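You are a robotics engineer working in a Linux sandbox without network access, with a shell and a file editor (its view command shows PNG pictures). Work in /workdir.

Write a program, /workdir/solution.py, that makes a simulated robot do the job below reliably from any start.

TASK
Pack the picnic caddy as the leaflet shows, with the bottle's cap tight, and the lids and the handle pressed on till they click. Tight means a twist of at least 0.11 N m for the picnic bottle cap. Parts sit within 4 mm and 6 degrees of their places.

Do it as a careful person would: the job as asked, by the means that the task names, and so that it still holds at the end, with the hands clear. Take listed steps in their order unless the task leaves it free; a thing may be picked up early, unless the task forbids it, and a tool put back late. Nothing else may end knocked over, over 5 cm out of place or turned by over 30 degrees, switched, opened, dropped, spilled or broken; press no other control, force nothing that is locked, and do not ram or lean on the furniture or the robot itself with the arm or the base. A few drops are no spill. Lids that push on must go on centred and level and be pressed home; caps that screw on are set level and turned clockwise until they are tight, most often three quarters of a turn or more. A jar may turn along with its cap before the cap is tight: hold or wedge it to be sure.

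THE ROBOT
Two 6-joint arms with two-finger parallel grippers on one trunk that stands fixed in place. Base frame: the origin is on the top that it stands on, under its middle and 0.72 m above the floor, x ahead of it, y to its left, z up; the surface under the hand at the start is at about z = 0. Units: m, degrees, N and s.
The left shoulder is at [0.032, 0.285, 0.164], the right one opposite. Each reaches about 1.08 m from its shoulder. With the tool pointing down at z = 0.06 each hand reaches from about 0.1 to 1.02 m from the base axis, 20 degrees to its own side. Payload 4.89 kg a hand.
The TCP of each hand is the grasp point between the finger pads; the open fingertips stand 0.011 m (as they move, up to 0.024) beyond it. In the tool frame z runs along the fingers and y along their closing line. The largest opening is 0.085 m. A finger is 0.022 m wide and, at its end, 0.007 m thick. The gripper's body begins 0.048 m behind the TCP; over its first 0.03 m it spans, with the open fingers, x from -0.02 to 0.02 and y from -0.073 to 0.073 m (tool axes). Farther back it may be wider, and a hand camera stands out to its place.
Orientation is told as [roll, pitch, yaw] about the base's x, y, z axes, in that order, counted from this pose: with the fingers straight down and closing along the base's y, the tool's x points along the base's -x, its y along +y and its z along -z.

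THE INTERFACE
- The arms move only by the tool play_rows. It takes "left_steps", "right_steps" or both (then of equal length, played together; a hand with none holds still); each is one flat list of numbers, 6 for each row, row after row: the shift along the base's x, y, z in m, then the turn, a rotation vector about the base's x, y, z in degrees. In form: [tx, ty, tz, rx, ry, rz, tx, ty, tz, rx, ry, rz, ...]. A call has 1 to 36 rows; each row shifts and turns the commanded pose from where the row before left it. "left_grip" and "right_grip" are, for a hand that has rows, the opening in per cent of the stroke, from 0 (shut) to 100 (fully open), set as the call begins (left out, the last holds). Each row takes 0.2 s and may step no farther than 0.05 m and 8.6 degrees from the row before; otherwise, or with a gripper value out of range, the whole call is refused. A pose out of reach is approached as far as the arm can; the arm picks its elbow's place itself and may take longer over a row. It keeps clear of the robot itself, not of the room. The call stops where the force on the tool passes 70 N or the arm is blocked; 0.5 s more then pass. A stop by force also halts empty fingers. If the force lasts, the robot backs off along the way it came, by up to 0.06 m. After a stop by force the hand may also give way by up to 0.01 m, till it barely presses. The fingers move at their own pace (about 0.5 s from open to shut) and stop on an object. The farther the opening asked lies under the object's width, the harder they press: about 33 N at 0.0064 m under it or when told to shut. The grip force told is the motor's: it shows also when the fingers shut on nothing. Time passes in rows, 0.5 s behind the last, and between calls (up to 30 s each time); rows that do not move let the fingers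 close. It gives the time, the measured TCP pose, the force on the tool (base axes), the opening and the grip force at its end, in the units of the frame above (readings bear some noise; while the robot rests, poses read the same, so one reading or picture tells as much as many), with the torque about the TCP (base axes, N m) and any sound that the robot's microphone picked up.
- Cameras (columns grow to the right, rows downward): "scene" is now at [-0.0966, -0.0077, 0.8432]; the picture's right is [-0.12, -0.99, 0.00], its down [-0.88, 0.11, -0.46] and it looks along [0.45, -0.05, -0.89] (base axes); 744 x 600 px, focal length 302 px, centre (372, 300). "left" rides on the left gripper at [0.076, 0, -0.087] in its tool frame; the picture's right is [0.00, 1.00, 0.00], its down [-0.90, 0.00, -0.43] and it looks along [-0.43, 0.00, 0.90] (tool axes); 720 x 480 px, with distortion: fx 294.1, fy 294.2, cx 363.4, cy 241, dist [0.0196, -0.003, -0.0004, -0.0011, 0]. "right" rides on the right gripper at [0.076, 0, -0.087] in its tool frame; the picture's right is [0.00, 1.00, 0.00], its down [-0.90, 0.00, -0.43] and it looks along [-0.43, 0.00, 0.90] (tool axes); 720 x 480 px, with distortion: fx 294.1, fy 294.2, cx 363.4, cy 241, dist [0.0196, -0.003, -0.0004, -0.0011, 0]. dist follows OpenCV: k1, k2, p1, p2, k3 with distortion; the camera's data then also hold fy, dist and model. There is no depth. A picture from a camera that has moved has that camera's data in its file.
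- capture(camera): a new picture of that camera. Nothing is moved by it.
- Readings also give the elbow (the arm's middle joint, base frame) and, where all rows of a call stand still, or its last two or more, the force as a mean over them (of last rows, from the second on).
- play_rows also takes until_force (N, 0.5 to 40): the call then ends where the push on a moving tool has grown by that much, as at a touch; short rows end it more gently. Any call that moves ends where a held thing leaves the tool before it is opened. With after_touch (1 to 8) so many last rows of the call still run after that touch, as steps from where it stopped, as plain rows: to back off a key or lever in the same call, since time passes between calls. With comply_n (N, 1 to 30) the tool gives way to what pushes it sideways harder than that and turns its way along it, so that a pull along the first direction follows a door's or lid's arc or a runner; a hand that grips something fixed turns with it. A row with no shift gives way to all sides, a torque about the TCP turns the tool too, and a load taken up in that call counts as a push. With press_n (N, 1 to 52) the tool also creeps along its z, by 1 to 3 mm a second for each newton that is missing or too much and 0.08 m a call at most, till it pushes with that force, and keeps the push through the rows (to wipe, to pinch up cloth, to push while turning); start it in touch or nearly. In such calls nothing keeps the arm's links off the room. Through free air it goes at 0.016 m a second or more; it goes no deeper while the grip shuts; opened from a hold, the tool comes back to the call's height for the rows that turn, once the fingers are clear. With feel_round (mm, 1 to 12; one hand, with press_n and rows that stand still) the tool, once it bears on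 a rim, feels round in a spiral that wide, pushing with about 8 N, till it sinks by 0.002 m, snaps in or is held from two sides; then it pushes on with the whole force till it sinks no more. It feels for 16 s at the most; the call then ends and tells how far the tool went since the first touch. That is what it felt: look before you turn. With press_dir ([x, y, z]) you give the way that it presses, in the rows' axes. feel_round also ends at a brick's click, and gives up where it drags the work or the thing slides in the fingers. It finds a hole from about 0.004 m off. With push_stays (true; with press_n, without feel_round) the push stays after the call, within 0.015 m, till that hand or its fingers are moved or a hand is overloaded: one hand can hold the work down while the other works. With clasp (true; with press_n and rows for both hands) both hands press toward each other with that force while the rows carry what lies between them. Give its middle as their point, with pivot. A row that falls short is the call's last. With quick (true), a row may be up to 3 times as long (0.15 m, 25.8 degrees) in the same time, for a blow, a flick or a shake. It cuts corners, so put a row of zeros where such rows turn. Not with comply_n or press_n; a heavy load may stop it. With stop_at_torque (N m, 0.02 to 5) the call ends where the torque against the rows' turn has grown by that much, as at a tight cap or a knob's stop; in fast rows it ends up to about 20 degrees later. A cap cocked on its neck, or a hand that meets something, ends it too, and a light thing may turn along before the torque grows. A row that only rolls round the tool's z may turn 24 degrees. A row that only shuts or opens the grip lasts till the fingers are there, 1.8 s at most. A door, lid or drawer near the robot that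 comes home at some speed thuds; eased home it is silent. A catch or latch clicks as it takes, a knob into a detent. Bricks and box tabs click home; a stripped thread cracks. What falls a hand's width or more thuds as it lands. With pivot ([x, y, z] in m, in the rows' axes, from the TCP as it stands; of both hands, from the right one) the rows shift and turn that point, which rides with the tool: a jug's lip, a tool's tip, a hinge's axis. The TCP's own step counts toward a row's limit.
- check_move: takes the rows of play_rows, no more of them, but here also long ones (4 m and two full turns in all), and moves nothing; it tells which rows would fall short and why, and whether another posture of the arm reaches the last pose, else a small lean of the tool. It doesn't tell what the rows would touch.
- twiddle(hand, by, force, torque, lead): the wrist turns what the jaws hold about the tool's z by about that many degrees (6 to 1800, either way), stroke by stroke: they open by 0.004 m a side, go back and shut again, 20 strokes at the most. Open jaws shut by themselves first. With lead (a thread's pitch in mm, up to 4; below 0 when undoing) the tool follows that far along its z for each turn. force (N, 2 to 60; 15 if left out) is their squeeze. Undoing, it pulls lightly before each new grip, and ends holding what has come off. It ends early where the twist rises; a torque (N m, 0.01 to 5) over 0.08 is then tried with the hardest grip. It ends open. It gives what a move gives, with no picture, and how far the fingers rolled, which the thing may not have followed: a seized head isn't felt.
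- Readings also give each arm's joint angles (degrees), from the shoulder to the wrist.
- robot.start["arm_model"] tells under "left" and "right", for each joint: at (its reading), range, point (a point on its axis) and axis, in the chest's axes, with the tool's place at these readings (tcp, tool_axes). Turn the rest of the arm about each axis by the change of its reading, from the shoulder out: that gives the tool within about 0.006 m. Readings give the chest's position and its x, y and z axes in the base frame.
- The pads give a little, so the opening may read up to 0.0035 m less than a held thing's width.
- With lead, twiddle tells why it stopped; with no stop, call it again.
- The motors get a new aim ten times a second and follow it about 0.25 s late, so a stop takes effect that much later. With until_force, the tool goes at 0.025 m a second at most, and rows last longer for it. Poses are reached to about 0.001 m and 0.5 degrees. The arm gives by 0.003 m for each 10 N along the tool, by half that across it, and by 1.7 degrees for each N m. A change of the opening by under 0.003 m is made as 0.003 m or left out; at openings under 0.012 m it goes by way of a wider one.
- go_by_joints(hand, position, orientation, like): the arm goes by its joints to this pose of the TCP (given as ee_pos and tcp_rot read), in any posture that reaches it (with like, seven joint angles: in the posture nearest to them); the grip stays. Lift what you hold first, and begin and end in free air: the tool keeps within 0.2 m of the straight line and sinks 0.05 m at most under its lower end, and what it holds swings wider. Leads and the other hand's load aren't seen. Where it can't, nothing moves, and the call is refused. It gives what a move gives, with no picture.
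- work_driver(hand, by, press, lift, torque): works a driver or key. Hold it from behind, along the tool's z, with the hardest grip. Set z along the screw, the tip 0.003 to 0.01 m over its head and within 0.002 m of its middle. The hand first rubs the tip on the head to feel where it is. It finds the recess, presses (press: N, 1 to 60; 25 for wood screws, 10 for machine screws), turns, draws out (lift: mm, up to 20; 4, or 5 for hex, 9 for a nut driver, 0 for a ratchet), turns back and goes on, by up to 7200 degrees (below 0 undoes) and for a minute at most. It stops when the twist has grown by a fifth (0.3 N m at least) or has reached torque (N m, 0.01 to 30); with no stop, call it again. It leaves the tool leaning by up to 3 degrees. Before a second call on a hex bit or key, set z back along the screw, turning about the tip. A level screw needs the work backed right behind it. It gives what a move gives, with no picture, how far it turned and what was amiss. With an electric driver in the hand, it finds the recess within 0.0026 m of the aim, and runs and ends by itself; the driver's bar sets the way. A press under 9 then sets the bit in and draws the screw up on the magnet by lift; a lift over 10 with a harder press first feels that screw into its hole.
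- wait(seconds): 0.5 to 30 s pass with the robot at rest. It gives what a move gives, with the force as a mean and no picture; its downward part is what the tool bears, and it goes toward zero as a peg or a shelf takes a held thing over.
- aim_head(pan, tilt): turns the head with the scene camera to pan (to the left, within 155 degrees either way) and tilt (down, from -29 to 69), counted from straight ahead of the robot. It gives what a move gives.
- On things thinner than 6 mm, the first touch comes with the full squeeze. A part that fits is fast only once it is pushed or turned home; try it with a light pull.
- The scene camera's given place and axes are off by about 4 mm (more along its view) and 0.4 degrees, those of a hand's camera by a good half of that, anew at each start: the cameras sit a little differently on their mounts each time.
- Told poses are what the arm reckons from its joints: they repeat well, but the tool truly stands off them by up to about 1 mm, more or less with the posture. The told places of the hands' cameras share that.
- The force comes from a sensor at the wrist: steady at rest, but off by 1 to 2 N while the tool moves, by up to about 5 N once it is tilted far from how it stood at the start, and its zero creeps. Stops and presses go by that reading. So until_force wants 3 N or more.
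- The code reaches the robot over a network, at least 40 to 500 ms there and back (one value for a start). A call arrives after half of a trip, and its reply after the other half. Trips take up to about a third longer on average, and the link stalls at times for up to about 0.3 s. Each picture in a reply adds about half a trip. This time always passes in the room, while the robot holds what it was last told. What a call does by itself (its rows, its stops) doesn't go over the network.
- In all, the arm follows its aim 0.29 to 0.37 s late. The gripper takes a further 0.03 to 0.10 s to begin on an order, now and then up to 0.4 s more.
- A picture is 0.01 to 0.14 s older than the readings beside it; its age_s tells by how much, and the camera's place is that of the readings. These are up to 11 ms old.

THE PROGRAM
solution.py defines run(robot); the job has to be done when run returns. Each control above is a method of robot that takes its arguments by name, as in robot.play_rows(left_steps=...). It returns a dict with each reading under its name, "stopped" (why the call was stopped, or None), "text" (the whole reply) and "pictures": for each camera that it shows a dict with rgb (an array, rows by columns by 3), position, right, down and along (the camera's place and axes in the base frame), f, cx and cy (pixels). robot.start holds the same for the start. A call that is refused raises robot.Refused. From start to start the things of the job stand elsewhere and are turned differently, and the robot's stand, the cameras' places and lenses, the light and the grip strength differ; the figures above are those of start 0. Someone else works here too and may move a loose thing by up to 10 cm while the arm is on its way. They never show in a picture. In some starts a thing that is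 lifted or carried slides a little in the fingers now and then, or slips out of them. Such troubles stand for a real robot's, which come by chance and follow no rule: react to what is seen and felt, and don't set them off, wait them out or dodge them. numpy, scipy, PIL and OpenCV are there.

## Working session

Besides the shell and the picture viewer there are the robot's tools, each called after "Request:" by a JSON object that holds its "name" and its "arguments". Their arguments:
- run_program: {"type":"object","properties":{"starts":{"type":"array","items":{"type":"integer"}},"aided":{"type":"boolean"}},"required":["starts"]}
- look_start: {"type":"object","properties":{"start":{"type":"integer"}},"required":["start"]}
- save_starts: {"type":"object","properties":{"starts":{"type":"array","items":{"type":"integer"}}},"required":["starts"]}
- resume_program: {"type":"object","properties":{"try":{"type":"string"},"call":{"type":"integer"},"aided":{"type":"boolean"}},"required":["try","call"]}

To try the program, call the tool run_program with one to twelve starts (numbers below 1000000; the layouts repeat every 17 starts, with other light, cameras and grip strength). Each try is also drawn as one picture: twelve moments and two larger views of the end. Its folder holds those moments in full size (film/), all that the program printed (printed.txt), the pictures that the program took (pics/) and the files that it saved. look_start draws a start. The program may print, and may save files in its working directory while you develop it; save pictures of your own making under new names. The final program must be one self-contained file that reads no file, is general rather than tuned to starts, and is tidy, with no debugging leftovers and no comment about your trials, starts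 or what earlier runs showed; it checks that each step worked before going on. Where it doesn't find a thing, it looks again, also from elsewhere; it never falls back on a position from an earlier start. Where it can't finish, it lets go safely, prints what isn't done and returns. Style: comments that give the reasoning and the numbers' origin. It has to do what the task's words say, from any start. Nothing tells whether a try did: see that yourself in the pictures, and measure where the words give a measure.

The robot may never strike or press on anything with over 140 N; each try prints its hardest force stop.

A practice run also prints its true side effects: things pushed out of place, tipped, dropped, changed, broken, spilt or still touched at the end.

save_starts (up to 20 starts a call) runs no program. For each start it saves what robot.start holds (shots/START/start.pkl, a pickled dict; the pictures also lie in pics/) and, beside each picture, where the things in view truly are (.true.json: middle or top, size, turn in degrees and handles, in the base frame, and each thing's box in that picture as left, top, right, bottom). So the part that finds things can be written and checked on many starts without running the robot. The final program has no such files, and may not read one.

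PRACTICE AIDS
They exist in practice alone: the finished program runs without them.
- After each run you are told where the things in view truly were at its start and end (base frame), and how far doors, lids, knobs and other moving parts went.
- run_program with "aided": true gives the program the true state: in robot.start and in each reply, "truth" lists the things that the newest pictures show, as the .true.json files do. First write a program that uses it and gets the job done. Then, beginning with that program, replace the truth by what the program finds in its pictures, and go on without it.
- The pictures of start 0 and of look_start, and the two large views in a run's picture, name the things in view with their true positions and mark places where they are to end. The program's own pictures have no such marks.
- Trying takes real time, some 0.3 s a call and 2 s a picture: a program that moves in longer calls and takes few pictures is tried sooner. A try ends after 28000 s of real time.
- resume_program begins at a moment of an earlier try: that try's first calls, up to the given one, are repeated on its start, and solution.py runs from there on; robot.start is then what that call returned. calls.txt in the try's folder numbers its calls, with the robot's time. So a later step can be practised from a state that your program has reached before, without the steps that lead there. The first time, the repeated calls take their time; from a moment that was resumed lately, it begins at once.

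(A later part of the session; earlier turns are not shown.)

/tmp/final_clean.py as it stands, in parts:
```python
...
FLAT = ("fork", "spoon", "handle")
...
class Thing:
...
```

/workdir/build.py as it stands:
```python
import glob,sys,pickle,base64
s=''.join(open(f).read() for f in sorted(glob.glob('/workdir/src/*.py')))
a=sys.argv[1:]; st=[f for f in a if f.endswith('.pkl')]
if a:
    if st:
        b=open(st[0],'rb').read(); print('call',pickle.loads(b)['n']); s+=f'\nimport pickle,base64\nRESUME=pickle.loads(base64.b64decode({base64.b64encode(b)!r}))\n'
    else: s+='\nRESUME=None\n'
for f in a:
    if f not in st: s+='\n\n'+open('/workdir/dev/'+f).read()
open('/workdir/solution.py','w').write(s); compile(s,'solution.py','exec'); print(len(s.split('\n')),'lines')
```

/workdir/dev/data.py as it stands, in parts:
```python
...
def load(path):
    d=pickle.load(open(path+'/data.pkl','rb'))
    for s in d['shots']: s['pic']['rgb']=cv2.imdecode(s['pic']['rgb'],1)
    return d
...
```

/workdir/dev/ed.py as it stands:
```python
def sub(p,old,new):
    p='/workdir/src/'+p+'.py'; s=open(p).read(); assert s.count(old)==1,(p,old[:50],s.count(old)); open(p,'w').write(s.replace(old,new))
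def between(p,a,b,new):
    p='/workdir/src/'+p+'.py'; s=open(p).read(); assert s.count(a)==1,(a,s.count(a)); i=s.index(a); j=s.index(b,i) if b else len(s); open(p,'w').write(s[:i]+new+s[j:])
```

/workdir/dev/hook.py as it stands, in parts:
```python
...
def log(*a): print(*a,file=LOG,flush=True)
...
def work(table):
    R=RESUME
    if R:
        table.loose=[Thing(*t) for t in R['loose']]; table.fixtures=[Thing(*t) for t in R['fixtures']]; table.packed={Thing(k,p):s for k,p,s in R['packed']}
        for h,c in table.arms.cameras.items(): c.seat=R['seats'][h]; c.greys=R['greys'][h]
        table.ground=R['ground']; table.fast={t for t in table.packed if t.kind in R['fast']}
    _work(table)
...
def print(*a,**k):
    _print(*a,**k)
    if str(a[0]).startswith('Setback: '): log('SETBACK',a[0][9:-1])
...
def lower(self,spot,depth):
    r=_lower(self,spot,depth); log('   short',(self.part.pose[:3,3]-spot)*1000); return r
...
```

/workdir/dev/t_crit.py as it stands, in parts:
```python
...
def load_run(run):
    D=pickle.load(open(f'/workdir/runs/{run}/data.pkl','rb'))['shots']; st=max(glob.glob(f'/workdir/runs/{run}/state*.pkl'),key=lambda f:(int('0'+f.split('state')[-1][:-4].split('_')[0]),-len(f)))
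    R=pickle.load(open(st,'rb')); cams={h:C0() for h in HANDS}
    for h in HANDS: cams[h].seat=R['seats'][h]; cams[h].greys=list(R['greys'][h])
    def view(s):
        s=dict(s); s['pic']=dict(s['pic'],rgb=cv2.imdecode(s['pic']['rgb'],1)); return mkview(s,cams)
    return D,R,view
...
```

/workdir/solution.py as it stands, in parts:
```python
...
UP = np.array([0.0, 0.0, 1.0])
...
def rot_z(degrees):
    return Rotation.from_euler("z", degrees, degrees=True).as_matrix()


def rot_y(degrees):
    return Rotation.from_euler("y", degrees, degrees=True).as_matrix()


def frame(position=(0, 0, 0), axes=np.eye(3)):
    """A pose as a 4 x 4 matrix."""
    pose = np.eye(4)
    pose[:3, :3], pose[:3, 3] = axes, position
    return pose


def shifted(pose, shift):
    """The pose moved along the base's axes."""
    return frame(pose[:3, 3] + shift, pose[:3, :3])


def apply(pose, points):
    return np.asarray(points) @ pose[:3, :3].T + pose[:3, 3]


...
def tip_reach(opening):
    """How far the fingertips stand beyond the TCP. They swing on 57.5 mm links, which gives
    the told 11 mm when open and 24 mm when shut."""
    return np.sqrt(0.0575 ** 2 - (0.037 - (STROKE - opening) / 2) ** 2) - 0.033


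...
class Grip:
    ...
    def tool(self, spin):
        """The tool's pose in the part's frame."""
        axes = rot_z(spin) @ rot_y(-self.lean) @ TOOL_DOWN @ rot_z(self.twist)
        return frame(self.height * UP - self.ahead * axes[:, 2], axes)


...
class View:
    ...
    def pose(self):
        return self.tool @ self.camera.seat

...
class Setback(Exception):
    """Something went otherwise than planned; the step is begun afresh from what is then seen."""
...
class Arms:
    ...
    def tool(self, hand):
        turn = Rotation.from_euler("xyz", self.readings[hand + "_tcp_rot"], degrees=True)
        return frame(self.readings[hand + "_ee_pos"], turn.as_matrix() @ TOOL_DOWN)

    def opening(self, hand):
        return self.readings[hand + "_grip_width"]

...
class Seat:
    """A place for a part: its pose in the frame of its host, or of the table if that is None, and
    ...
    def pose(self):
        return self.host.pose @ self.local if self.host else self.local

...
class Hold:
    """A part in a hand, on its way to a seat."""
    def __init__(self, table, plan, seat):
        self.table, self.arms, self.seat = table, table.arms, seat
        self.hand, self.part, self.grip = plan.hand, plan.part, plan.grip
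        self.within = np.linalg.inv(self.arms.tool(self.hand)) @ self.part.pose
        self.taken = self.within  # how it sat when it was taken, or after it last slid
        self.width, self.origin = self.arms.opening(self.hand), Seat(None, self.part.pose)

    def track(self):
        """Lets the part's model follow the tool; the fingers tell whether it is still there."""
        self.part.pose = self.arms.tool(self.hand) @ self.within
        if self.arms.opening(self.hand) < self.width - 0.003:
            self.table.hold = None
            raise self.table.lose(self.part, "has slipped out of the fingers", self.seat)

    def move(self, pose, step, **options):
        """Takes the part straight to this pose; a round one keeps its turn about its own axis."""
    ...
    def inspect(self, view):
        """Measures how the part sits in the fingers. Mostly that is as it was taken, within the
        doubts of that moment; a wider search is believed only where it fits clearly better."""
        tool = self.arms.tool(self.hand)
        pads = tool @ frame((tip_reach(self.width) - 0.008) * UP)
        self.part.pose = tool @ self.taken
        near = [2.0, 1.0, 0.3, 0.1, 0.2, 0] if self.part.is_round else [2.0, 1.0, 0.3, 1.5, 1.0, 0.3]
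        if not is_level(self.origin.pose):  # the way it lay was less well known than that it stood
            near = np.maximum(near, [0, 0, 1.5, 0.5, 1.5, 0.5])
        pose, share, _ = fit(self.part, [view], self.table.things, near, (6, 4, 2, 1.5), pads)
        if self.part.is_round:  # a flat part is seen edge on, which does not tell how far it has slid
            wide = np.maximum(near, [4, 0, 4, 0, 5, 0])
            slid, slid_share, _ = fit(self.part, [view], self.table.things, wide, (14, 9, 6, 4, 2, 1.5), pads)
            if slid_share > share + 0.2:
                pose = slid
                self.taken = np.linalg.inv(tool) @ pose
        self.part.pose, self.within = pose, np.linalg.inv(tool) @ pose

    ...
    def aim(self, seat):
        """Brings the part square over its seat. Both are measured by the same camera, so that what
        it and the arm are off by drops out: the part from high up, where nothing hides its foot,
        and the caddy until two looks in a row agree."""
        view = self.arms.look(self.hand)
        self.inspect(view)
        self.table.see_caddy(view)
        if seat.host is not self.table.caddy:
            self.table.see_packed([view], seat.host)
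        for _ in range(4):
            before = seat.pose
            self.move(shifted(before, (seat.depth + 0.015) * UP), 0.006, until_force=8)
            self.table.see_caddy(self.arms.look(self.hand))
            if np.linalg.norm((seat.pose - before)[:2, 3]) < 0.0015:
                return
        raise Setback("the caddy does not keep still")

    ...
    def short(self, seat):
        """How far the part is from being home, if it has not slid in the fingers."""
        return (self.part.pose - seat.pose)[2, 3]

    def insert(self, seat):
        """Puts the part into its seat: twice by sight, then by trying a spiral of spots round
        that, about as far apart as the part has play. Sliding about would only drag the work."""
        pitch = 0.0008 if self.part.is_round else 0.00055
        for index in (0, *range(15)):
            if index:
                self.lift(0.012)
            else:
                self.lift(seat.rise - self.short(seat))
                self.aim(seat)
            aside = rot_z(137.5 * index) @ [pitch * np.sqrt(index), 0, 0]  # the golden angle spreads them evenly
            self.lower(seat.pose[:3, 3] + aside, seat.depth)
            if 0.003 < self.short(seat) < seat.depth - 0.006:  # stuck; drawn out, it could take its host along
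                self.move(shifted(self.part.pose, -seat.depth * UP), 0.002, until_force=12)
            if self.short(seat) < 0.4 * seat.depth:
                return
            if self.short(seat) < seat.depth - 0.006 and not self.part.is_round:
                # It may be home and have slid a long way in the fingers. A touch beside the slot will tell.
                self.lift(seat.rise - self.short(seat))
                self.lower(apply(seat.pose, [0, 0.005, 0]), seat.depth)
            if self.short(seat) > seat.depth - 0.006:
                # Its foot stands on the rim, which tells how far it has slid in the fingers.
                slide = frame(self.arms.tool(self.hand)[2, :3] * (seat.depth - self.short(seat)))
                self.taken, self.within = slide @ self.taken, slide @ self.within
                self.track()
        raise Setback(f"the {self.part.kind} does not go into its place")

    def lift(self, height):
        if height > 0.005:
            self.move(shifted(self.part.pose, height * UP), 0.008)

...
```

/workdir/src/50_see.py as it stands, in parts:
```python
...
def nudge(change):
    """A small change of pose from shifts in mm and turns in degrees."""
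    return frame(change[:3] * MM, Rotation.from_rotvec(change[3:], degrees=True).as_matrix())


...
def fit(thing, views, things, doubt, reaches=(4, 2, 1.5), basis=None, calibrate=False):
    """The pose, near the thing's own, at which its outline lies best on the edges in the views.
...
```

```bash
cd /workdir; ls runs/038_start205 runs/038_start205/pics | head -20; ls runs/038_start205/pics | tail -30 | tr '\n' ' '; sed -n '365,440p' runs/038_start205/calls.txt | cut -c1-170
```

```text
runs/038_start205:
calls.txt
film
film.png
pics
printed.txt
solution.py

runs/038_start205/pics:
000_left.json
000_left.png
000_right.json
000_right.png
000_scene.json
000_scene.png
006_left.json
006_left.png
009_left.json
009_left.png
013_left.json
416_right.json 416_right.png 422_right.json 422_right.png 424_right.json 424_right.png 504_right.json 504_right.png 506_right.json 506_right.png 512_right.json 512_right.png 514_right.json 514_right.png 593_right.json 593_right.png 595_right.json 595_right.png 602_right.json 602_right.png 604_right.json 604_right.png 683_right.json 683_right.png 685_right.json 685_right.png 691_right.json 691_right.png 693_right.json 693_right.png 365 688.2 s play_rows
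366 688.3 s capture
367 691.2 s play_rows
368 692.7 s play_rows
369 695.0 s play_rows
370 695.3 s check_move
371 701.0 s play_rows
372 701.1 s capture
373 703.8 s play_rows
374 703.9 s capture
375 705.7 s play_rows
376 707.0 s play_rows
377 708.3 s play_rows
378 710.0 s play_rows
379 712.2 s play_rows
380 712.3 s capture
381 715.0 s play_rows
382 715.1 s capture
383 716.9 s play_rows
384 718.2 s play_rows
385 719.4 s play_rows
386 720.7 s play_rows
387 722.0 s play_rows
388 723.5 s play_rows
389 724.8 s play_rows
390 726.3 s play_rows
391 727.6 s play_rows
392 728.9 s play_rows
393 730.4 s play_rows
394 731.7 s play_rows
395 733.2 s play_rows
396 734.4 s play_rows
397 735.7 s play_rows
398 737.2 s play_rows
399 738.5 s play_rows
400 739.8 s play_rows
401 741.1 s play_rows
402 742.4 s play_rows
403 743.9 s play_rows
404 745.1 s play_rows
405 746.4 s play_rows
406 747.7 s play_rows
407 749.6 s play_rows
408 751.1 s play_rows
409 752.4 s play_rows
410 753.9 s play_rows
411 755.1 s play_rows
412 756.4 s play_rows
413 757.9 s play_rows
414 759.2 s play_rows
415 760.5 s play_rows
416 761.9 s play_rows
417 763.2 s play_rows
418 764.6 s play_rows
419 765.9 s play_rows
420 767.2 s play_rows
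421 768.5 s play_rows
422 769.7 s play_rows
423 771.2 s play_rows
424 772.5 s play_rows
425 773.8 s play_rows
426 775.2 s play_rows
427 776.5 s play_rows
428 778.0 s play_rows
429 779.3 s play_rows
430 780.6 s play_rows
431 781.9 s play_rows
432 783.2 s play_rows
433 784.7 s play_rows
434 786.0 s play_rows
435 787.2 s play_rows
436 788.6 s play_rows
437 789.9 s play_rows
438 791.3 s play_rows
439 792.6 s play_rows
440 793.9 s play_rows
```

View /workdir/runs/038_start205/film.png

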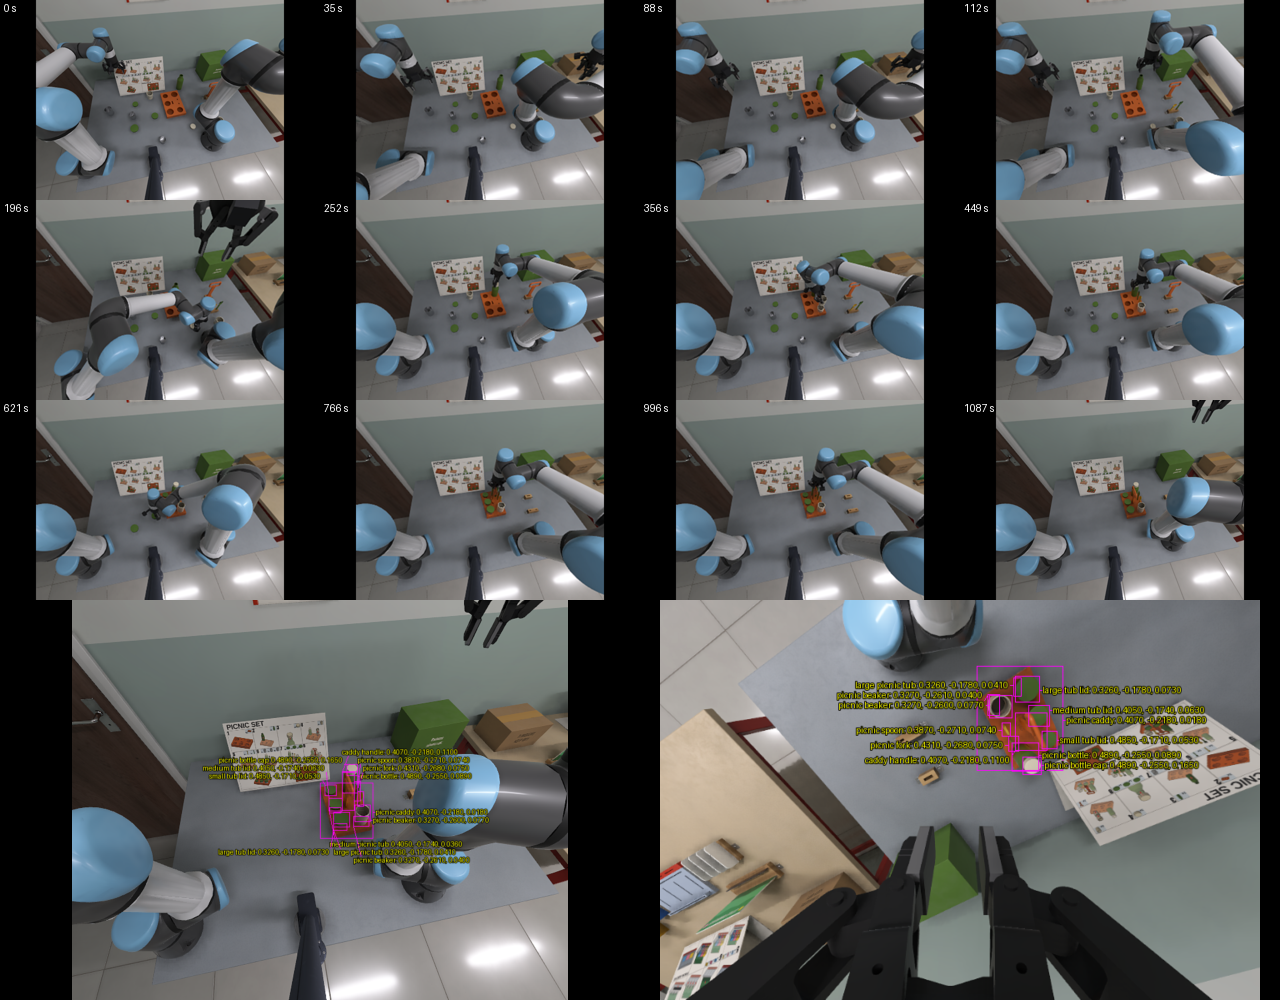

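```bash
cd /workdir && python build.py hook.py
```

```text
2166 lines
```

Request:
{"name": "run_program", "arguments": {"starts": [205], "aided": true}}

```text
start 205: the program ran to its end; ended at 915 s after 483 calls; force stops 0; side effects: none; picture: runs/039_start205/film.png
truly, at the start (base frame, m): picnic caddy middle [0.409, -0.218, 0.018], turned -178.0 degrees; small picnic tub middle [0.12, -0.075, 0.025], turned 101.0 degrees; medium picnic tub middle [0.349, 0.121, 0.03], turned -72.0 degrees; large picnic tub middle [0.421, 0.303, 0.035], turned 23.0 degrees; picnic bottle middle [0.581, -0.327, 0.083], turned -168.0 degrees; picnic beaker middle [0.175, -0.519, 0.034], turned 170.0 degrees; picnic beaker middle [0.52, -0.04, 0.034], turned -69.0 degrees; picnic fork middle [0.283, -0.556, 0.074], turned -90.0 degrees; picnic spoon middle [0.278, -0.504, 0.073], turned -90.0 degrees; small tub lid middle [0.47, 0.098, 0.007], turned -95.0 degrees; medium tub lid middle [0.328, -0.052, 0.007], turned -73.0 degrees; large tub lid middle [0.253, 0.118, 0.007], turned 6.0 degrees; picnic bottle cap middle [0.182, -0.323, 0.011], turned -147.0 degrees; caddy handle middle [0.42, -0.55, 0.108], turned -90.0 degrees; leaflet middle [0.681, 0.017, 0.133], turned -91.0 degrees; picnic gift box middle [0.71, -0.7, 0.105], turned -86.0 degrees
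truly, at the end (base frame, m): picnic caddy middle [0.409, -0.218, 0.018], turned -178.0 degrees; small picnic tub middle [0.488, -0.171, 0.031], turned -156.0 degrees; medium picnic tub middle [0.408, -0.174, 0.036], turned -49.0 degrees; large picnic tub middle [0.328, -0.178, 0.041], turned -24.0 degrees; picnic bottle middle [0.491, -0.254, 0.089], turned -161.0 degrees; picnic beaker middle [0.331, -0.262, 0.077], turned -63.0 degrees; picnic beaker middle [0.33, -0.261, 0.04], turned -67.0 degrees; picnic fork middle [0.433, -0.266, 0.075], turned -178.0 degrees; picnic spoon middle [0.389, -0.269, 0.074], turned -178.0 degrees; small tub lid middle [0.488, -0.171, 0.053], turned -74.0 degrees; medium tub lid middle [0.408, -0.174, 0.063], turned -113.0 degrees; large tub lid middle [0.328, -0.178, 0.073], turned -8.0 degrees; picnic bottle cap middle [0.491, -0.254, 0.165], turned -88.0 degrees; caddy handle middle [0.409, -0.218, 0.11], turned -178.0 degrees
Setback: the bottle has slipped out of the fingers.
Setback: the medium lid has slipped out of the fingers.
The caddy is packed.
calls 483 shots 111 sim 914s real 779s
```

```bash
cd /workdir && ls runs/038_start205/pics/*.png | sed 's/.*\///' | tail -24 | tr '\n' ' '; cat runs/038_start205/pics/416_right.json | head -c 900; echo; ./sm 039_start205; python - <<'EOF'
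import cv2,numpy as np,glob
f=sorted(glob.glob('/workdir/runs/038_start205/pics/*_right.png'))[-16:]
ims=[]
for p in [f[i] for i in (0,1,2,3,4,8,12,14)]:
    im=cv2.imread(p)[130:400,240:490]; im=cv2.resize(im,None,fx=1.6,fy=1.6,interpolation=cv2.INTER_CUBIC); cv2.putText(im,p[-13:-10],(5,25),0,0.8,(255,255,255),2); ims.append(im)
cv2.imwrite('/tmp/a.png',np.vstack([np.hstack(ims[:4]),np.hstack(ims[4:])]))
EOF
```

```text
369_right.png 371_right.png 383_right.png 385_right.png 392_right.png 394_right.png 405_right.png 407_right.png 414_right.png 416_right.png 422_right.png 424_right.png 504_right.png 506_right.png 512_right.png 514_right.png 593_right.png 595_right.png 602_right.png 604_right.png 683_right.png 685_right.png 691_right.png 693_right.png {"position": [0.3151, -0.2235, 0.3338], "right": [-0.0388, 0.9992, 0.0138], "down": [0.8176, 0.0238, 0.5753], "along": [0.5745, 0.0336, -0.8178], "f": 294.1, "cx": 363.4, "cy": 241.0, "fy": 294.2, "dist": [0.0196, -0.003, -0.0004, -0.0011, 0], "model": "radial", "age_s": 0.02}
-- runs/039_start205
bottle <r0> LEFT !!the bottle has slipped out of the fingers;bottle <r0> z0;cap <l0> z-7;tighten the cap <r0> 209 209 209 86!;beaker <r0> z0;beaker <r32> z1;spoon <r0> z0;fork <r0> z0;small tub <r0> z0;medium tub <r0> z0;large tub <l0> z1;small lid <r0> z1 (snap@15);medium lid <r0> (thud) LEFT !!the medium lid has slipped out of the fingers;medium lid <r0> <l135> =>89 z1 <r45> z2 (snap@25);large lid <r0> z1 (snap@15);handle <r10> z2 (snap@25)
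```

View /tmp/a.png

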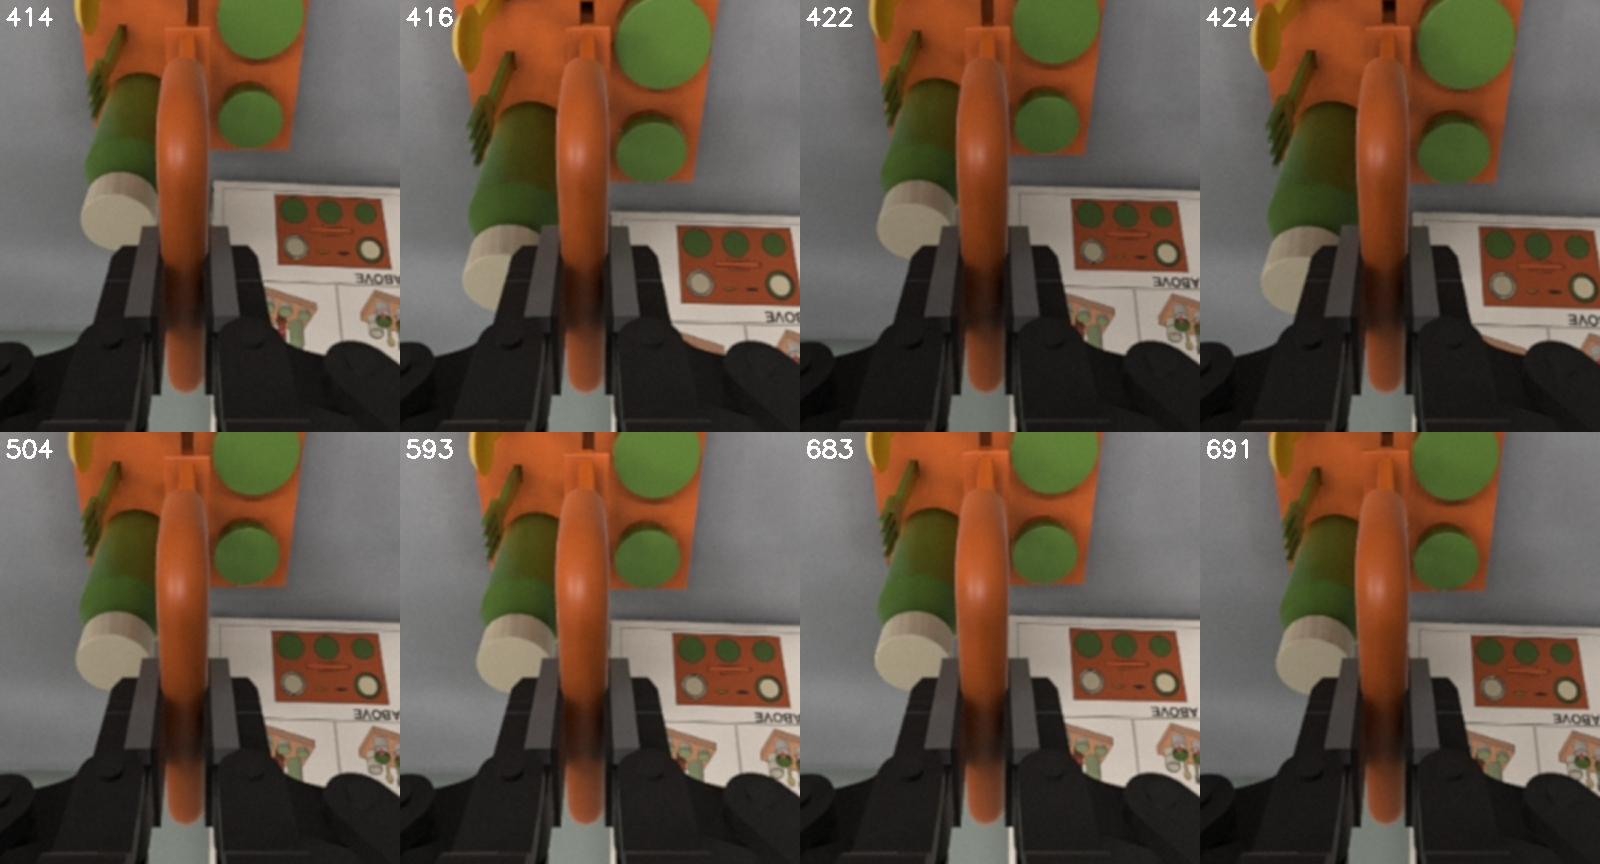

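```bash
cd /workdir && python - <<'EOF'
import cv2,numpy as np,glob,json
f=sorted(glob.glob('/workdir/runs/038_start205/pics/*_right.png'))[-18:]
g=sorted(glob.glob('/workdir/runs/039_start205/pics/*_right.png'))[-4:]
ims=[]
for p in [f[i] for i in (1,2,3,5,14,15,16,17)]+g:
    im=cv2.imread(p)[90:220,310:410]; im=cv2.resize(im,None,fx=4,fy=4,interpolation=cv2.INTER_CUBIC); cv2.putText(im,p[-13:-10],(5,25),0,0.8,(255,255,255),2); ims.append(im)
    j=json.load(open(p[:-3]+'json')); print(p[-30:],j['position'],j['along'],j['right'])
cv2.imwrite('/tmp/a.png',np.vstack([np.hstack(ims[:4]),np.hstack(ims[4:8]),np.hstack(ims[8:])]))
EOF
sed -n '/== pack the handle/,$p' runs/039_start205/log.txt | cut -c1-170 | head -40
```

```text
38_start205/pics/407_right.png [0.4192, -0.6409, 0.3279] [-0.0007, 0.5796, -0.8149] [-1.0, -0.0084, -0.0052]
38_start205/pics/414_right.png [0.3164, -0.2208, 0.3735] [0.5809, 0.0189, -0.8137] [-0.0388, 0.9993, -0.0045]
38_start205/pics/416_right.png [0.3151, -0.2235, 0.3338] [0.5745, 0.0336, -0.8178] [-0.0388, 0.9992, 0.0138]
38_start205/pics/424_right.png [0.3166, -0.2224, 0.3299] [0.5764, 0.0277, -0.8168] [-0.0389, 0.9993, 0.0064]
38_start205/pics/683_right.png [0.3155, -0.224, 0.3675] [0.5829, 0.0379, -0.8117] [-0.039, 0.9991, 0.0186]
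38_start205/pics/685_right.png [0.3172, -0.2233, 0.33] [0.5663, 0.033, -0.8236] [-0.0385, 0.9992, 0.0136]
38_start205/pics/691_right.png [0.3174, -0.2232, 0.3702] [0.5662, 0.033, -0.8236] [-0.0385, 0.9992, 0.0136]
38_start205/pics/693_right.png [0.316, -0.2229, 0.3286] [0.5727, 0.0315, -0.8191] [-0.0383, 0.9992, 0.0116]
39_start205/pics/506_right.png [0.4196, -0.6404, 0.3429] [0.0002, 0.578, -0.8161] [-1.0, 0.0049, 0.0032]
39_start205/pics/508_right.png [0.4191, -0.6403, 0.3282] [0.002, 0.5772, -0.8166] [-1.0, -0.0033, -0.0048]
39_start205/pics/514_right.png [0.316, -0.2204, 0.3742] [0.5806, 0.0249, -0.8138] [-0.0406, 0.9992, 0.0016]
39_start205/pics/516_right.png [0.3154, -0.2232, 0.3328] [0.5874, 0.038, -0.8084] [-0.0379, 0.9991, 0.0194]
== pack the handle
   plan right lean 10 cost 1.18
#459 t=869 play_ r n=2 {'right_grip': 100.0} p=[ 326.7 -177.1  145.2] F=[ 0.2 -0.6 -0.8] T=[ 0.08  0.04 -0.04] w=85.2/0   
#461 t=876 play_ r n=31  p=[ 420.2 -551.5  270.1] F=[ 0.3 -0.5  0.3] T=[ 0.05  0.06 -0.03] w=85.2/0   
#462 capture right shot107
     fit handle d=[ 0.   -0.57 -0.  ] r=[ 0.16 -0.    0.21] share=0.73 n=74 err=[-0.3  1.5 -2.8]
     fit handle d=[ 0.   -0.54 -0.  ] r=[ 0.14 -0.    0.4 ] share=0.72 n=78 err=[-0.2  1.5 -2.8]
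     fit handle d=[ 0.  -3.7 -0. ] r=[0.41 0.   0.35] share=0.22 n=99 err=[ 7.1  1.5 -2.9]
     fit handle d=[ 0.   -0.15 -0.  ] r=[0.15 0.   0.97] share=0.16 n=100 err=[10.6  1.5 -3.3]
     fit handle d=[-0.01  3.72 -0.01] r=[-0.92 -0.    0.76] share=0.22 n=90 err=[-6.5  1.6 -2.9]
     fit handle d=[-0.01  1.16 -0.01] r=[ 0.75 -0.   -0.5 ] share=0.20 n=99 err=[-9.   1.6 -3.2]
#463 t=878 play_ r n=3  p=[ 420.  -551.1  255. ] F=[ 0.6 -0.3  0.7] T=[ 0.02  0.1  -0.02] w=85.2/0   
#464 capture right shot108
     fit handle d=[-0.   -0.21 -0.  ] r=[-0.21  0.    0.06] share=0.74 n=81 err=[-0.5  1.5 -2.8]
     fit handle d=[-0.   -0.19 -0.  ] r=[-0.2   0.    0.05] share=0.73 n=80 err=[-0.5  1.5 -2.8]
     fit handle d=[-0.   -2.91 -0.  ] r=[ 0.11  0.   -0.2 ] share=0.22 n=99 err=[ 7.3  1.5 -3. ]
     fit handle d=[ 0.    0.24 -0.  ] r=[ 0.32 -0.    0.57] share=0.17 n=100 err=[10.5  1.5 -3.3]
     fit handle d=[ 0.04  5.4  -0.03] r=[-1.38 -0.   -2.1 ] share=0.21 n=97 err=[-5.4  1.5 -2.8]
     fit handle d=[ 0.    2.23 -0.01] r=[0.71 0.   0.17] share=0.19 n=99 err=[-8.5  1.5 -3.1]
#465 t=880 play_ r n=9 {'until_force': 6, 'right_grip': 39.412} p=[ 418.5 -551.   215.5] F=[ 0.3 -0.7  0.5] T=[ 0.08  0.06 -0.02] w=33.6/0   
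#466 t=882 play_ r n=2 {'right_grip': 4.118} p=[ 418.5 -551.   215.6] F=[ 0.7 -0.5  0.6] T=[ 0.05  0.1  -0.01] w=10.8/28   
#467 t=885 play_ r n=8  p=[ 418.4 -550.6  270.4] F=[ 0.3 -0.7 -0.1] T=[ 0.08  0.05 -0.02] w=10.8/28   
#469 t=891 play_ r n=25  p=[ 406.4 -217.   301.9] F=[ 0.6 -0.7  0.1] T=[0.08 0.1  0.  ] w=10.8/28   
#470 capture right shot109
     fit handle d=[ 1.03  0.27 -0.18] r=[0.6  0.55 0.08] share=0.59 n=55 err=[ 0.3  0.1 -2.4]
     fit caddy d=[-0.15  0.03  0.03] r=[ 0.    0.   -0.01] share=0.72 n=93 err=[-0.3 -0.2 -0.1]
#471 t=894 play_ r n=8 {'until_force': 8} p=[ 405.8 -218.7  261.3] F=[ 0.8 -0.8 -0.1] T=[0.09 0.13 0.02] w=10.8/27   
#472 capture right shot110
     fit caddy d=[ 0.06 -0.32  0.02] r=[ 0.    0.   -0.08] share=0.73 n=81 err=[-0.3  0.1 -0.1]
#473 t=896 play_ r n=5 {'until_force': 4} p=[ 405.7 -220.   254.2] F=[ 1.2 -0.9  0.6] T=[0.09 0.21 0.01] w=10.8/28   
#474 t=897 play_ r n=3 {'until_force': 4} p=[ 405.8 -219.9  251.1] F=[ 0.6 -0.8 -0.2] T=[0.1  0.1  0.02] w=10.8/28   
#475 t=898 play_ r n=3 {'until_force': 4} p=[ 406.  -219.3  248.9] F=[ 0.5 -0.7 -0.2] T=[0.08 0.09 0.02] w=10.8/28   
#476 t=902 play_ r n=22 {'until_force': 4} p=[ 406.6 -219.2  218.8] F=[ 1.3 -0.3  1.3] T=[0.03 0.2  0.  ] w=10.8/28 STOP stopped in row 19 (right hand): the force on the 
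   short [ 0.13 -0.42  2.31]
#477 t=905 play_ r n=6 {'press_n': 15, 'press_dir': [0, 0, -1]} p=[ 406.6 -218.8  218. ] F=[ 0.  -0.9 14.5] T=[ 0.01  0.23 -0.01] w=10.8/28   [ 0.2  -0.4  12.88]
#478 t=907 play_ r n=6 {'press_n': 25, 'press_dir': [0, 0, -1]} p=[ 407.  -218.5  217.2] F=[-0.4  0.6 23.2] T=[ 0.16  0.11 -0.02] w=10.8/28  {'heard': 'snap'} [ 0.3   0.8
#479 t=908 play_ r n=2 {'right_grip': 27.647} p=[ 406.9 -218.5  217.1] F=[ 1.  -0.6  0.7] T=[0.06 0.15 0.01] w=23.3/0   
#480 t=910 play_ r n=6  p=[ 405.8 -219.4  271.8] F=[ 1.  -0.8 -0.2] T=[ 0.11  0.13 -0.01] w=23.5/0   
#483 t=914 play_ r n=16  p=[ 294.1 -361.7  699.6] F=[ 0.6 -0.5  0.3] T=[ 0.07  0.08 -0.03] w=23.5/0   
```

View /tmp/a.png

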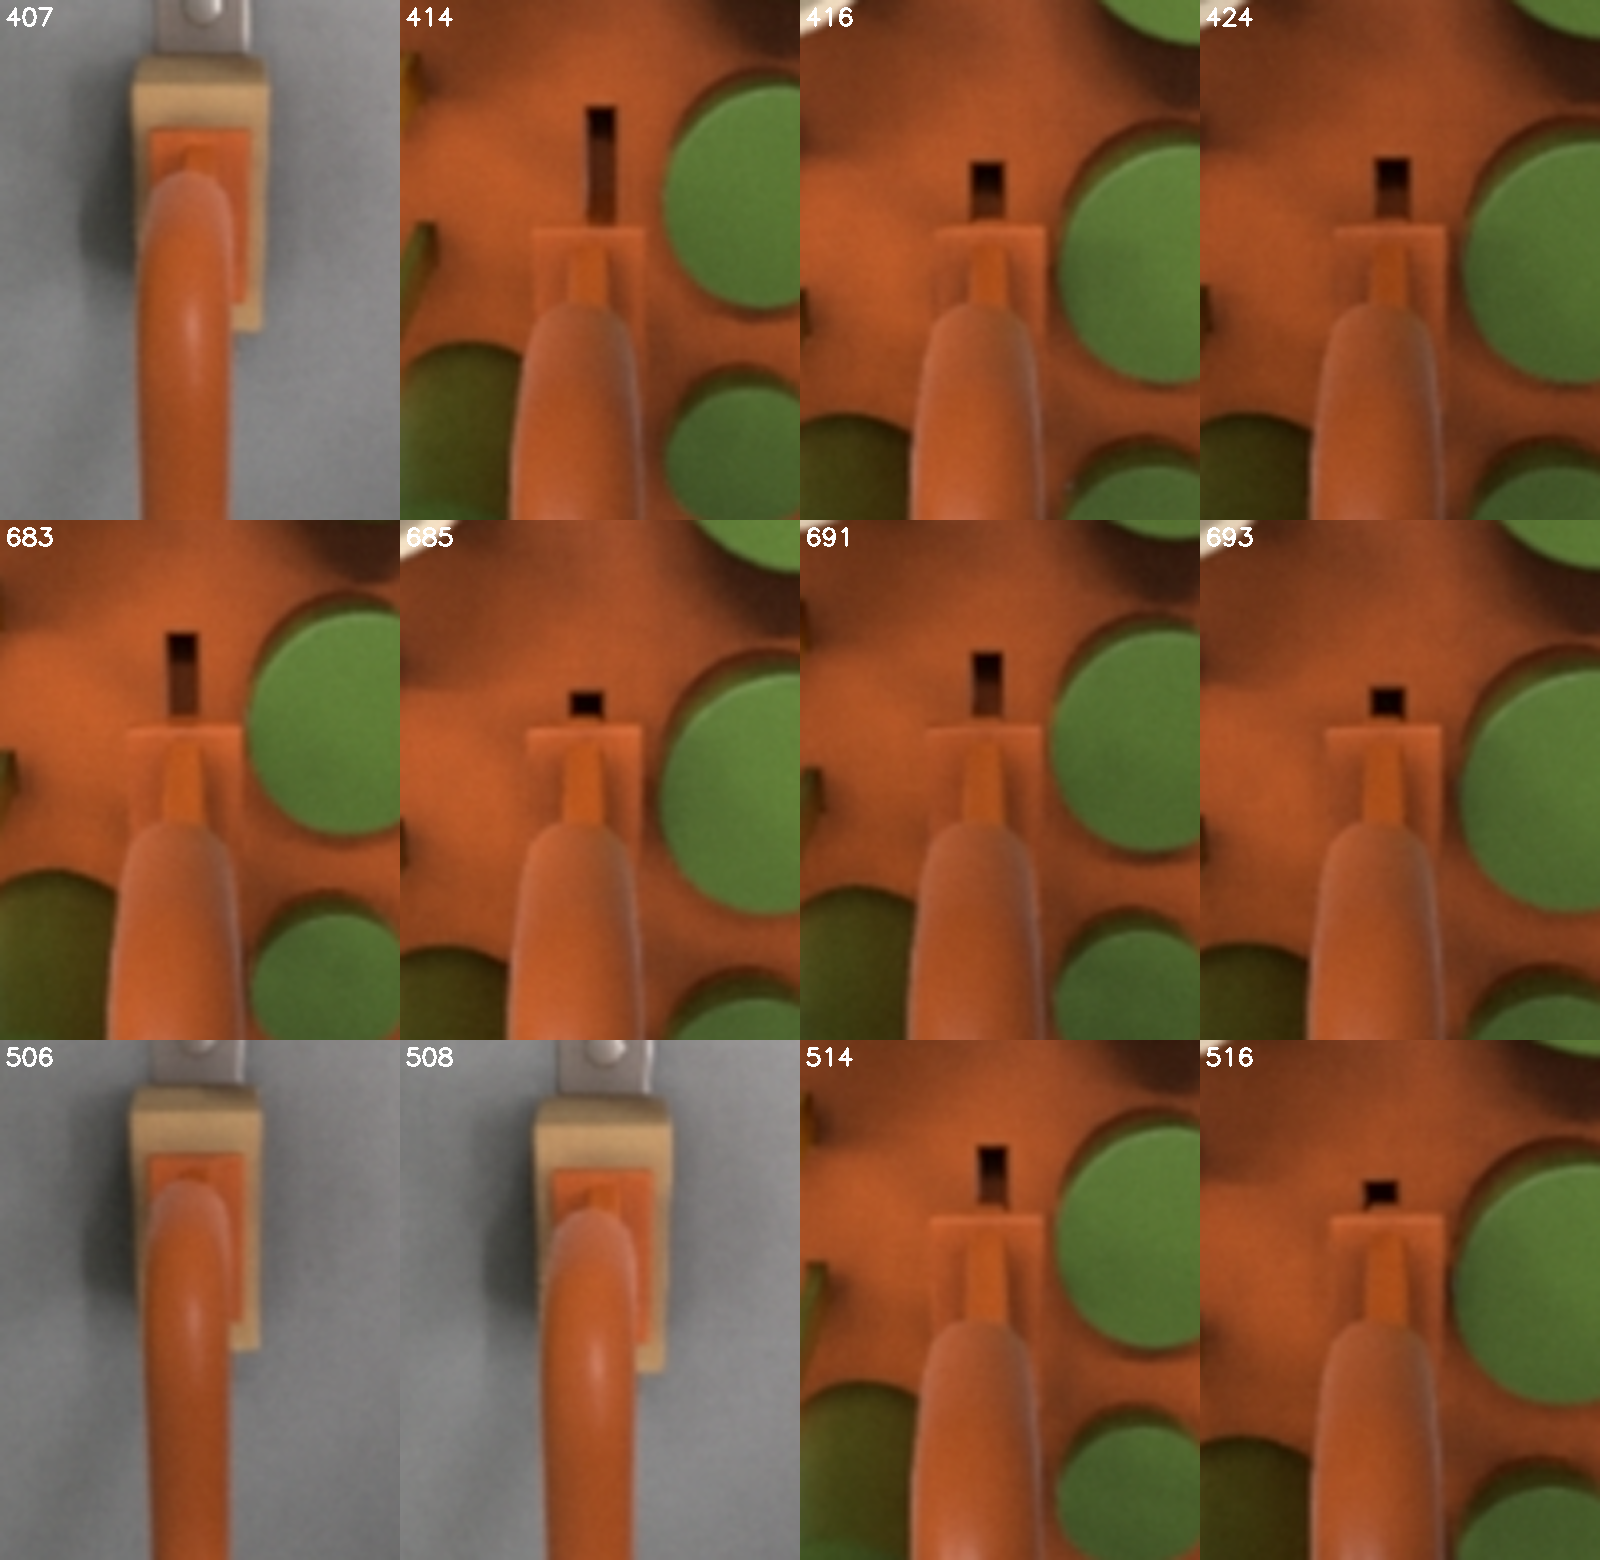

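```bash
cd /workdir/dev && cat > t_piv.py <<'EOF'
# share of in-hand fits of flat parts against the pivot they start from
from t_crit import *
def scan(v,f,T,angles=np.arange(-8,8.1,2)):
    B=f['basis']; out=[]
    for a in angles:
        st=B@nudge(np.array([0,0,0,0,a,0]))@np.linalg.inv(B)@f['before']
        p,sh,n=fit(Thing(f['kind'],st),[v],T,f['doubt'],(6,4,2,1.5),B)
        d=(p[:3,3]-f['before'][:3,3])@B[:3,:3]*1000; out.append((sh,n,d[0]))
    return out
def inhand(D):
    for i,s in enumerate(D):
        for f in s.get('fits',[]):
            if f['kind'] in FLAT and f['doubt'][0]==2.0: yield i,s,f
def show(o): return ' '.join(f'{sh*100:2.0f}/{d:+3.0f}' for sh,n,d in o)
if __name__=='__main__':
    D,R,view=load_run('039_start205'); i,s,f=[x for x in inhand(D) if x[2]['kind']=='handle'][-1]; T=[Thing(*t) for t in s['things'] if t[0]!='handle']
    print('good',show(scan(view(s),f,T)))
    for n in (414,422,504,512,593,602,683,691):
        s2=dict(s,pic=dict(s['pic'],rgb=cv2.imencode('.png',cv2.imread(f'/workdir/runs/038_start205/pics/{n}_right.png')[...,::-1])[1]))
        print(n,show(scan(view(s2),f,T)))
    for run in sys.argv[1:]:
        D,R,view=load_run(run)
        for i,s,f in inhand(D):
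            T=[Thing(*t) for t in s['things'] if t[0]!=f['kind']]; print(run[:3]+run[9:],f['kind'][0],i,f['n'],show(scan(view(s),f,T)),flush=True)
EOF
OMP_NUM_THREADS=1 python t_piv.py $(cd ../runs; ls -d 031* 037_start10 037_start7 036_start5)
```

```text
good 49/-26 44/-23 46/-12 63/ -1 59/ +2 58/ +2 50/+15 45/+15 37/+24
414 42/-28 60/-14 61/-13 63/-12 46/ -2 46/ +7 48/+15 47/+15 40/+27
422 44/-26 57/-13 60/-13 62/-12 44/ +5 48/+12 48/+12 36/+20 36/+27
504 46/-28 55/-14 58/-11 59/-11 45/ -1 51/ +6 48/+12 36/+19 36/+27
512 43/-27 56/-14 57/-11 59/-11 46/ -4 50/ +8 48/+15 50/+15 34/+27
593 42/-27 45/-19 52/-11 54/ -7 44/ +4 44/+10 46/+11 36/+20 38/+26
602 44/-28 44/-20 62/ -9 58/ -9 47/ -1 46/+12 46/+18 48/+18 35/+27
683 41/-26 39/-18 58/ -8 56/ -8 49/ -5 51/ +7 47/+13 38/+19 31/+28
691 36/-26 38/-17 52/ -8 56/ -5 56/ -5 48/ +9 49/ +9 32/+22 34/+26
031100 s 45 39 79/-16 78/-13 74/ -9 69/ -5 62/ -1 52/ +3 47/ +8 41/+12 37/+15
031100 f 50 35 23/-16 31/-12 41/ -8 49/ -4 50/ -1 35/ +4 28/ +8 24/+12 26/+15
031100 h 84 56 48/-27 58/-18 68/ -7 72/ -6 68/ +1 66/ +2 57/+13 57/+13 42/+24
031101 s 45 35 77/-15 77/-12 76/ -9 74/ -5 71/ -2 53/ +3 40/ +8 56/+12 31/+16
031101 f 50 38 81/-16 84/-12 84/ -9 84/ -1 89/ -0 80/ +0 62/+10 65/+13 66/+16
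031101 h 84 64 58/-24 62/-18 66/ -8 70/ -8 73/ -0 64/ +4 58/+12 57/+17 46/+23
031101 h 86 63 60/-25 61/-17 64/-10 66/ -7 74/ +0 71/ +1 60/+11 57/+16 46/+23
03187 s 49 37 71/-15 73/-11 71/ -8 62/ -4 58/ -0 50/ +5 45/ +8 41/+11 39/+15
03187 f 54 35 53/-15 57/-11 64/ -8 74/ -1 78/ -1 76/ -0 52/ +7 48/+11 40/+15
03187 h 93 55 52/-28 58/-19 63/-12 77/ -5 70/ +0 60/ +8 58/+14 56/+16 50/+23
03190 s 42 36 76/-15 77/-12 74/ -9 62/ -5 54/ -1 43/ +4 39/ +7 32/+12 31/+15
03190 s 44 36 78/-15 76/-11 70/ -8 59/ -5 51/ -0 46/ +3 39/ +7 33/+12 32/+15
03190 f 49 37 41/-16 48/-11 53/ -8 58/ -3 55/ -1 48/ +3 43/ +8 38/+12 35/+16
03190 h 83 53 71/-32 70/-19 76/ -8 84/ -4 76/ -1 64/ +6 61/+13 59/+15 44/+25
03196 s 49 36 81/-16 78/-11 82/ -8 78/ -3 79/ +0 82/ +0 57/ +7 47/+11 40/+15
03196 f 54 35 38/-15 47/-11 53/ -7 60/ -1 62/ -1 45/ +4 42/ +8 40/+11 36/+15
03196 h 86 50 61/-26 58/-18 63/-10 77/ -2 70/ +1 67/ +1 61/+14 58/+16 43/+25
03199 s 45 35 82/-15 83/-11 80/ -7 72/ -5 63/ -1 55/ +3 49/ +6 39/+11 37/+16
03199 f 50 32 35/-16 44/-12 48/ -8 61/ -1 57/ -0 61/ +0 36/ +8 35/+11 29/+15
03199 h 82 54 60/-30 61/-20 64/-12 75/ -7 75/ +0 73/ +1 66/+14 62/+16 50/+25
0365 s 59 36 69/-15 71/-11 69/ -8 65/ -2 63/ -1 53/ +4 44/ +8 40/+12 37/+15
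0365 f 70 35 54/-16 56/-11 62/ -7 75/ -1 76/ -0 72/ -0 46/ +8 33/+12 32/+16
0365 h 134 62 40/ -9 42/ -9 50/ -4 55/ -3 58/ -3 40/ +3 42/ +4 36/ +6 31/ +9
0365 h 136 66 43/-12 49/ -7 51/ -6 55/ -6 33/ -1 26/ +2 26/ +6 26/ +6 23/ +9
03710 s 71 35 69/-14 68/-11 67/ -6 67/ -5 67/ -1 53/ +4 50/ +7 45/+11 40/+15
03710 f 84 25 82/ -6 78/ -5 88/ -0 88/ +0 86/ +0 82/ +1 78/ +1 72/ +2 69/ +2
03710 f 88 31 78/-15 82/-11 82/ -9 73/ -5 58/ -1 47/ +3 37/ +7 31/+12 30/+16
03710 h 134 52 64/-26 68/-19 66/-10 71/ -5 69/ -2 62/ +2 58/+12 52/+19 47/+24
03710 h 136 52 65/-27 63/-19 69/-12 72/ -6 67/ +1 60/+11 58/+12 49/+19 45/+24
0377 s 65 36 76/-15 79/-11 79/ -7 68/ -4 61/ -1 54/ +3 46/ +7 43/+10 35/+15
0377 f 76 31 83/-13 85/-11 89/ -7 90/ -4 80/ -1 63/ +4 55/ +7 48/+11 39/+16
0377 h 193 62 36/-10 42/ -6 46/ -5 43/ -1 48/ -1 39/ +3 42/ +3 39/ +5 23/ +8
0377 h 195 62 39/-10 43/ -5 49/ -5 42/ -1 48/ -1 36/ +3 37/ +3 41/ +5 27/ +7
```

```bash
cd /workdir && cat > /tmp/e4.py <<'EOF'
import sys; sys.path.insert(0,'/workdir/dev')
from ed import *
between('85_handle','    def insert(self, seat):','    def lift(self, height):','''    def goes_in(self, seat, aside=0.0):
        """Lowers the part so far aside of its seat, and tells whether it got home; else it is lifted clear."""
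        self.lower(seat.pose[:3, 3] + aside, seat.depth)
        if 0.003 < self.short(seat) < seat.depth - 0.006:  # stuck; drawn out, it could take its host along
            self.move(shifted(self.part.pose, -seat.depth * UP), 0.002, until_force=12)
        if self.short(seat) < 0.4 * seat.depth:
            return True
        if self.short(seat) < seat.depth - 0.006 and not self.part.is_round:
            # It may be home and have slid a long way in the fingers. A touch beside the slot will tell.
            self.lift(seat.rise - self.short(seat))
            self.lower(apply(seat.pose, [0, 0.005, 0]), seat.depth)
        if self.short(seat) > seat.depth - 0.006:
            # Its foot stands on the rim, which tells how far it has slid in the fingers.
            slide = frame(self.arms.tool(self.hand)[2, :3] * (seat.depth - self.short(seat)))
            self.taken, self.within = slide @ self.taken, slide @ self.within
            self.track()
        self.lift(seat.depth + 0.012 - self.short(seat))
        return False

    def swing(self, seat, degrees):
        """Supposes that the part has swung between the pads by so much more, and sets it upright for that."""
        self.within = self.pads @ frame(axes=rot_y(degrees)) @ np.linalg.inv(self.pads) @ self.within
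        self.move(shifted(seat.pose, (seat.depth + 0.012) * UP), 0.004, until_force=8)

    def insert(self, seat):
        """Puts the part into its seat: twice by sight, then by trying a spiral of spots round
        that, about as far apart as the part has play. Sliding about would only drag the work."""
        pitch = 0.0008 if self.part.is_round else 0.00055
        for count in (1, 15):
            self.aim(seat)
            # The golden angle spreads the spots evenly.
            if any(self.goes_in(seat, rot_z(137.5 * i) @ [pitch * np.sqrt(i), 0, 0]) for i in range(count)):
                return
        if not self.part.is_round:
            # The camera hardly sees a flat part swing between the pads. So swings of up to 6 degrees
            # are tried, either way by turns; half a degree is a fork's 1 mm of play.
            self.aim(seat)
            for i in range(1, 25):
                self.swing(seat, 0.5 * i * (-1) ** i)
                if self.goes_in(seat):
                    return
            self.swing(seat, -6)
        raise Setback(f"the {self.part.kind} does not go into its place")

''')
sub('85_handle','''        and the caddy until two looks in a row agree."""
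''','''        and the caddy until two looks in a row agree."""
        self.lift(seat.rise - self.short(seat))
''')
sub('85_handle','''        self.width, self.origin = self.arms.opening(self.hand), Seat(None, self.part.pose)
''','''        self.width, self.origin = self.arms.opening(self.hand), Seat(None, self.part.pose)
        self.pads = frame((tip_reach(self.width) - 0.008) * UP)  # where they press, in the tool's frame
''')
sub('85_handle','''        pads = tool @ frame((tip_reach(self.width) - 0.008) * UP)
''','''        pads = tool @ self.pads
''')
EOF
python /tmp/e4.py && cat > dev/swing.py <<'EOF'
# dev only: the program believes flat parts sit otherwise in the fingers than they do
_init=Hold.__init__; _lift0=Hold.lift; _sw=Hold.swing; _rng=np.random.default_rng()
def lift(self,height):
    _lift0(self,height)
    if self.part.kind in FLAT and not hasattr(self,'fooled'):
        self.fooled=a=_rng.choice([-1,1])*_rng.uniform(2,5); log('   FOOLED',a)
        self.taken=self.within=self.pads@frame(axes=rot_y(a))@np.linalg.inv(self.pads)@self.within; self.track()
def swing(self,seat,d): log('   swing',d); _sw(self,seat,d)
Hold.lift=lift; Hold.swing=swing
EOF
cat build.py; cat dev/short.py; python build.py hook.py swing.py; python -m py_compile solution.py
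```

```text
import glob,sys,pickle,base64
s=''.join(open(f).read() for f in sorted(glob.glob('/workdir/src/*.py')))
a=sys.argv[1:]; st=[f for f in a if f.endswith('.pkl')]
if a:
    if st:
        b=open(st[0],'rb').read(); print('call',pickle.loads(b)['n']); s+=f'\nimport pickle,base64\nRESUME=pickle.loads(base64.b64decode({base64.b64encode(b)!r}))\n'
    else: s+='\nRESUME=None\n'
for f in a:
    if f not in st: s+='\n\n'+open('/workdir/dev/'+f).read()
open('/workdir/solution.py','w').write(s); compile(s,'solution.py','exec'); print(len(s.split('\n')),'lines')
# dev only: end after so many more steps
_steps_left=steps_left
def steps_left(table):
    s=_steps_left(table); return s if len(s)>RESUME['k']-1 else []
2196 lines
```

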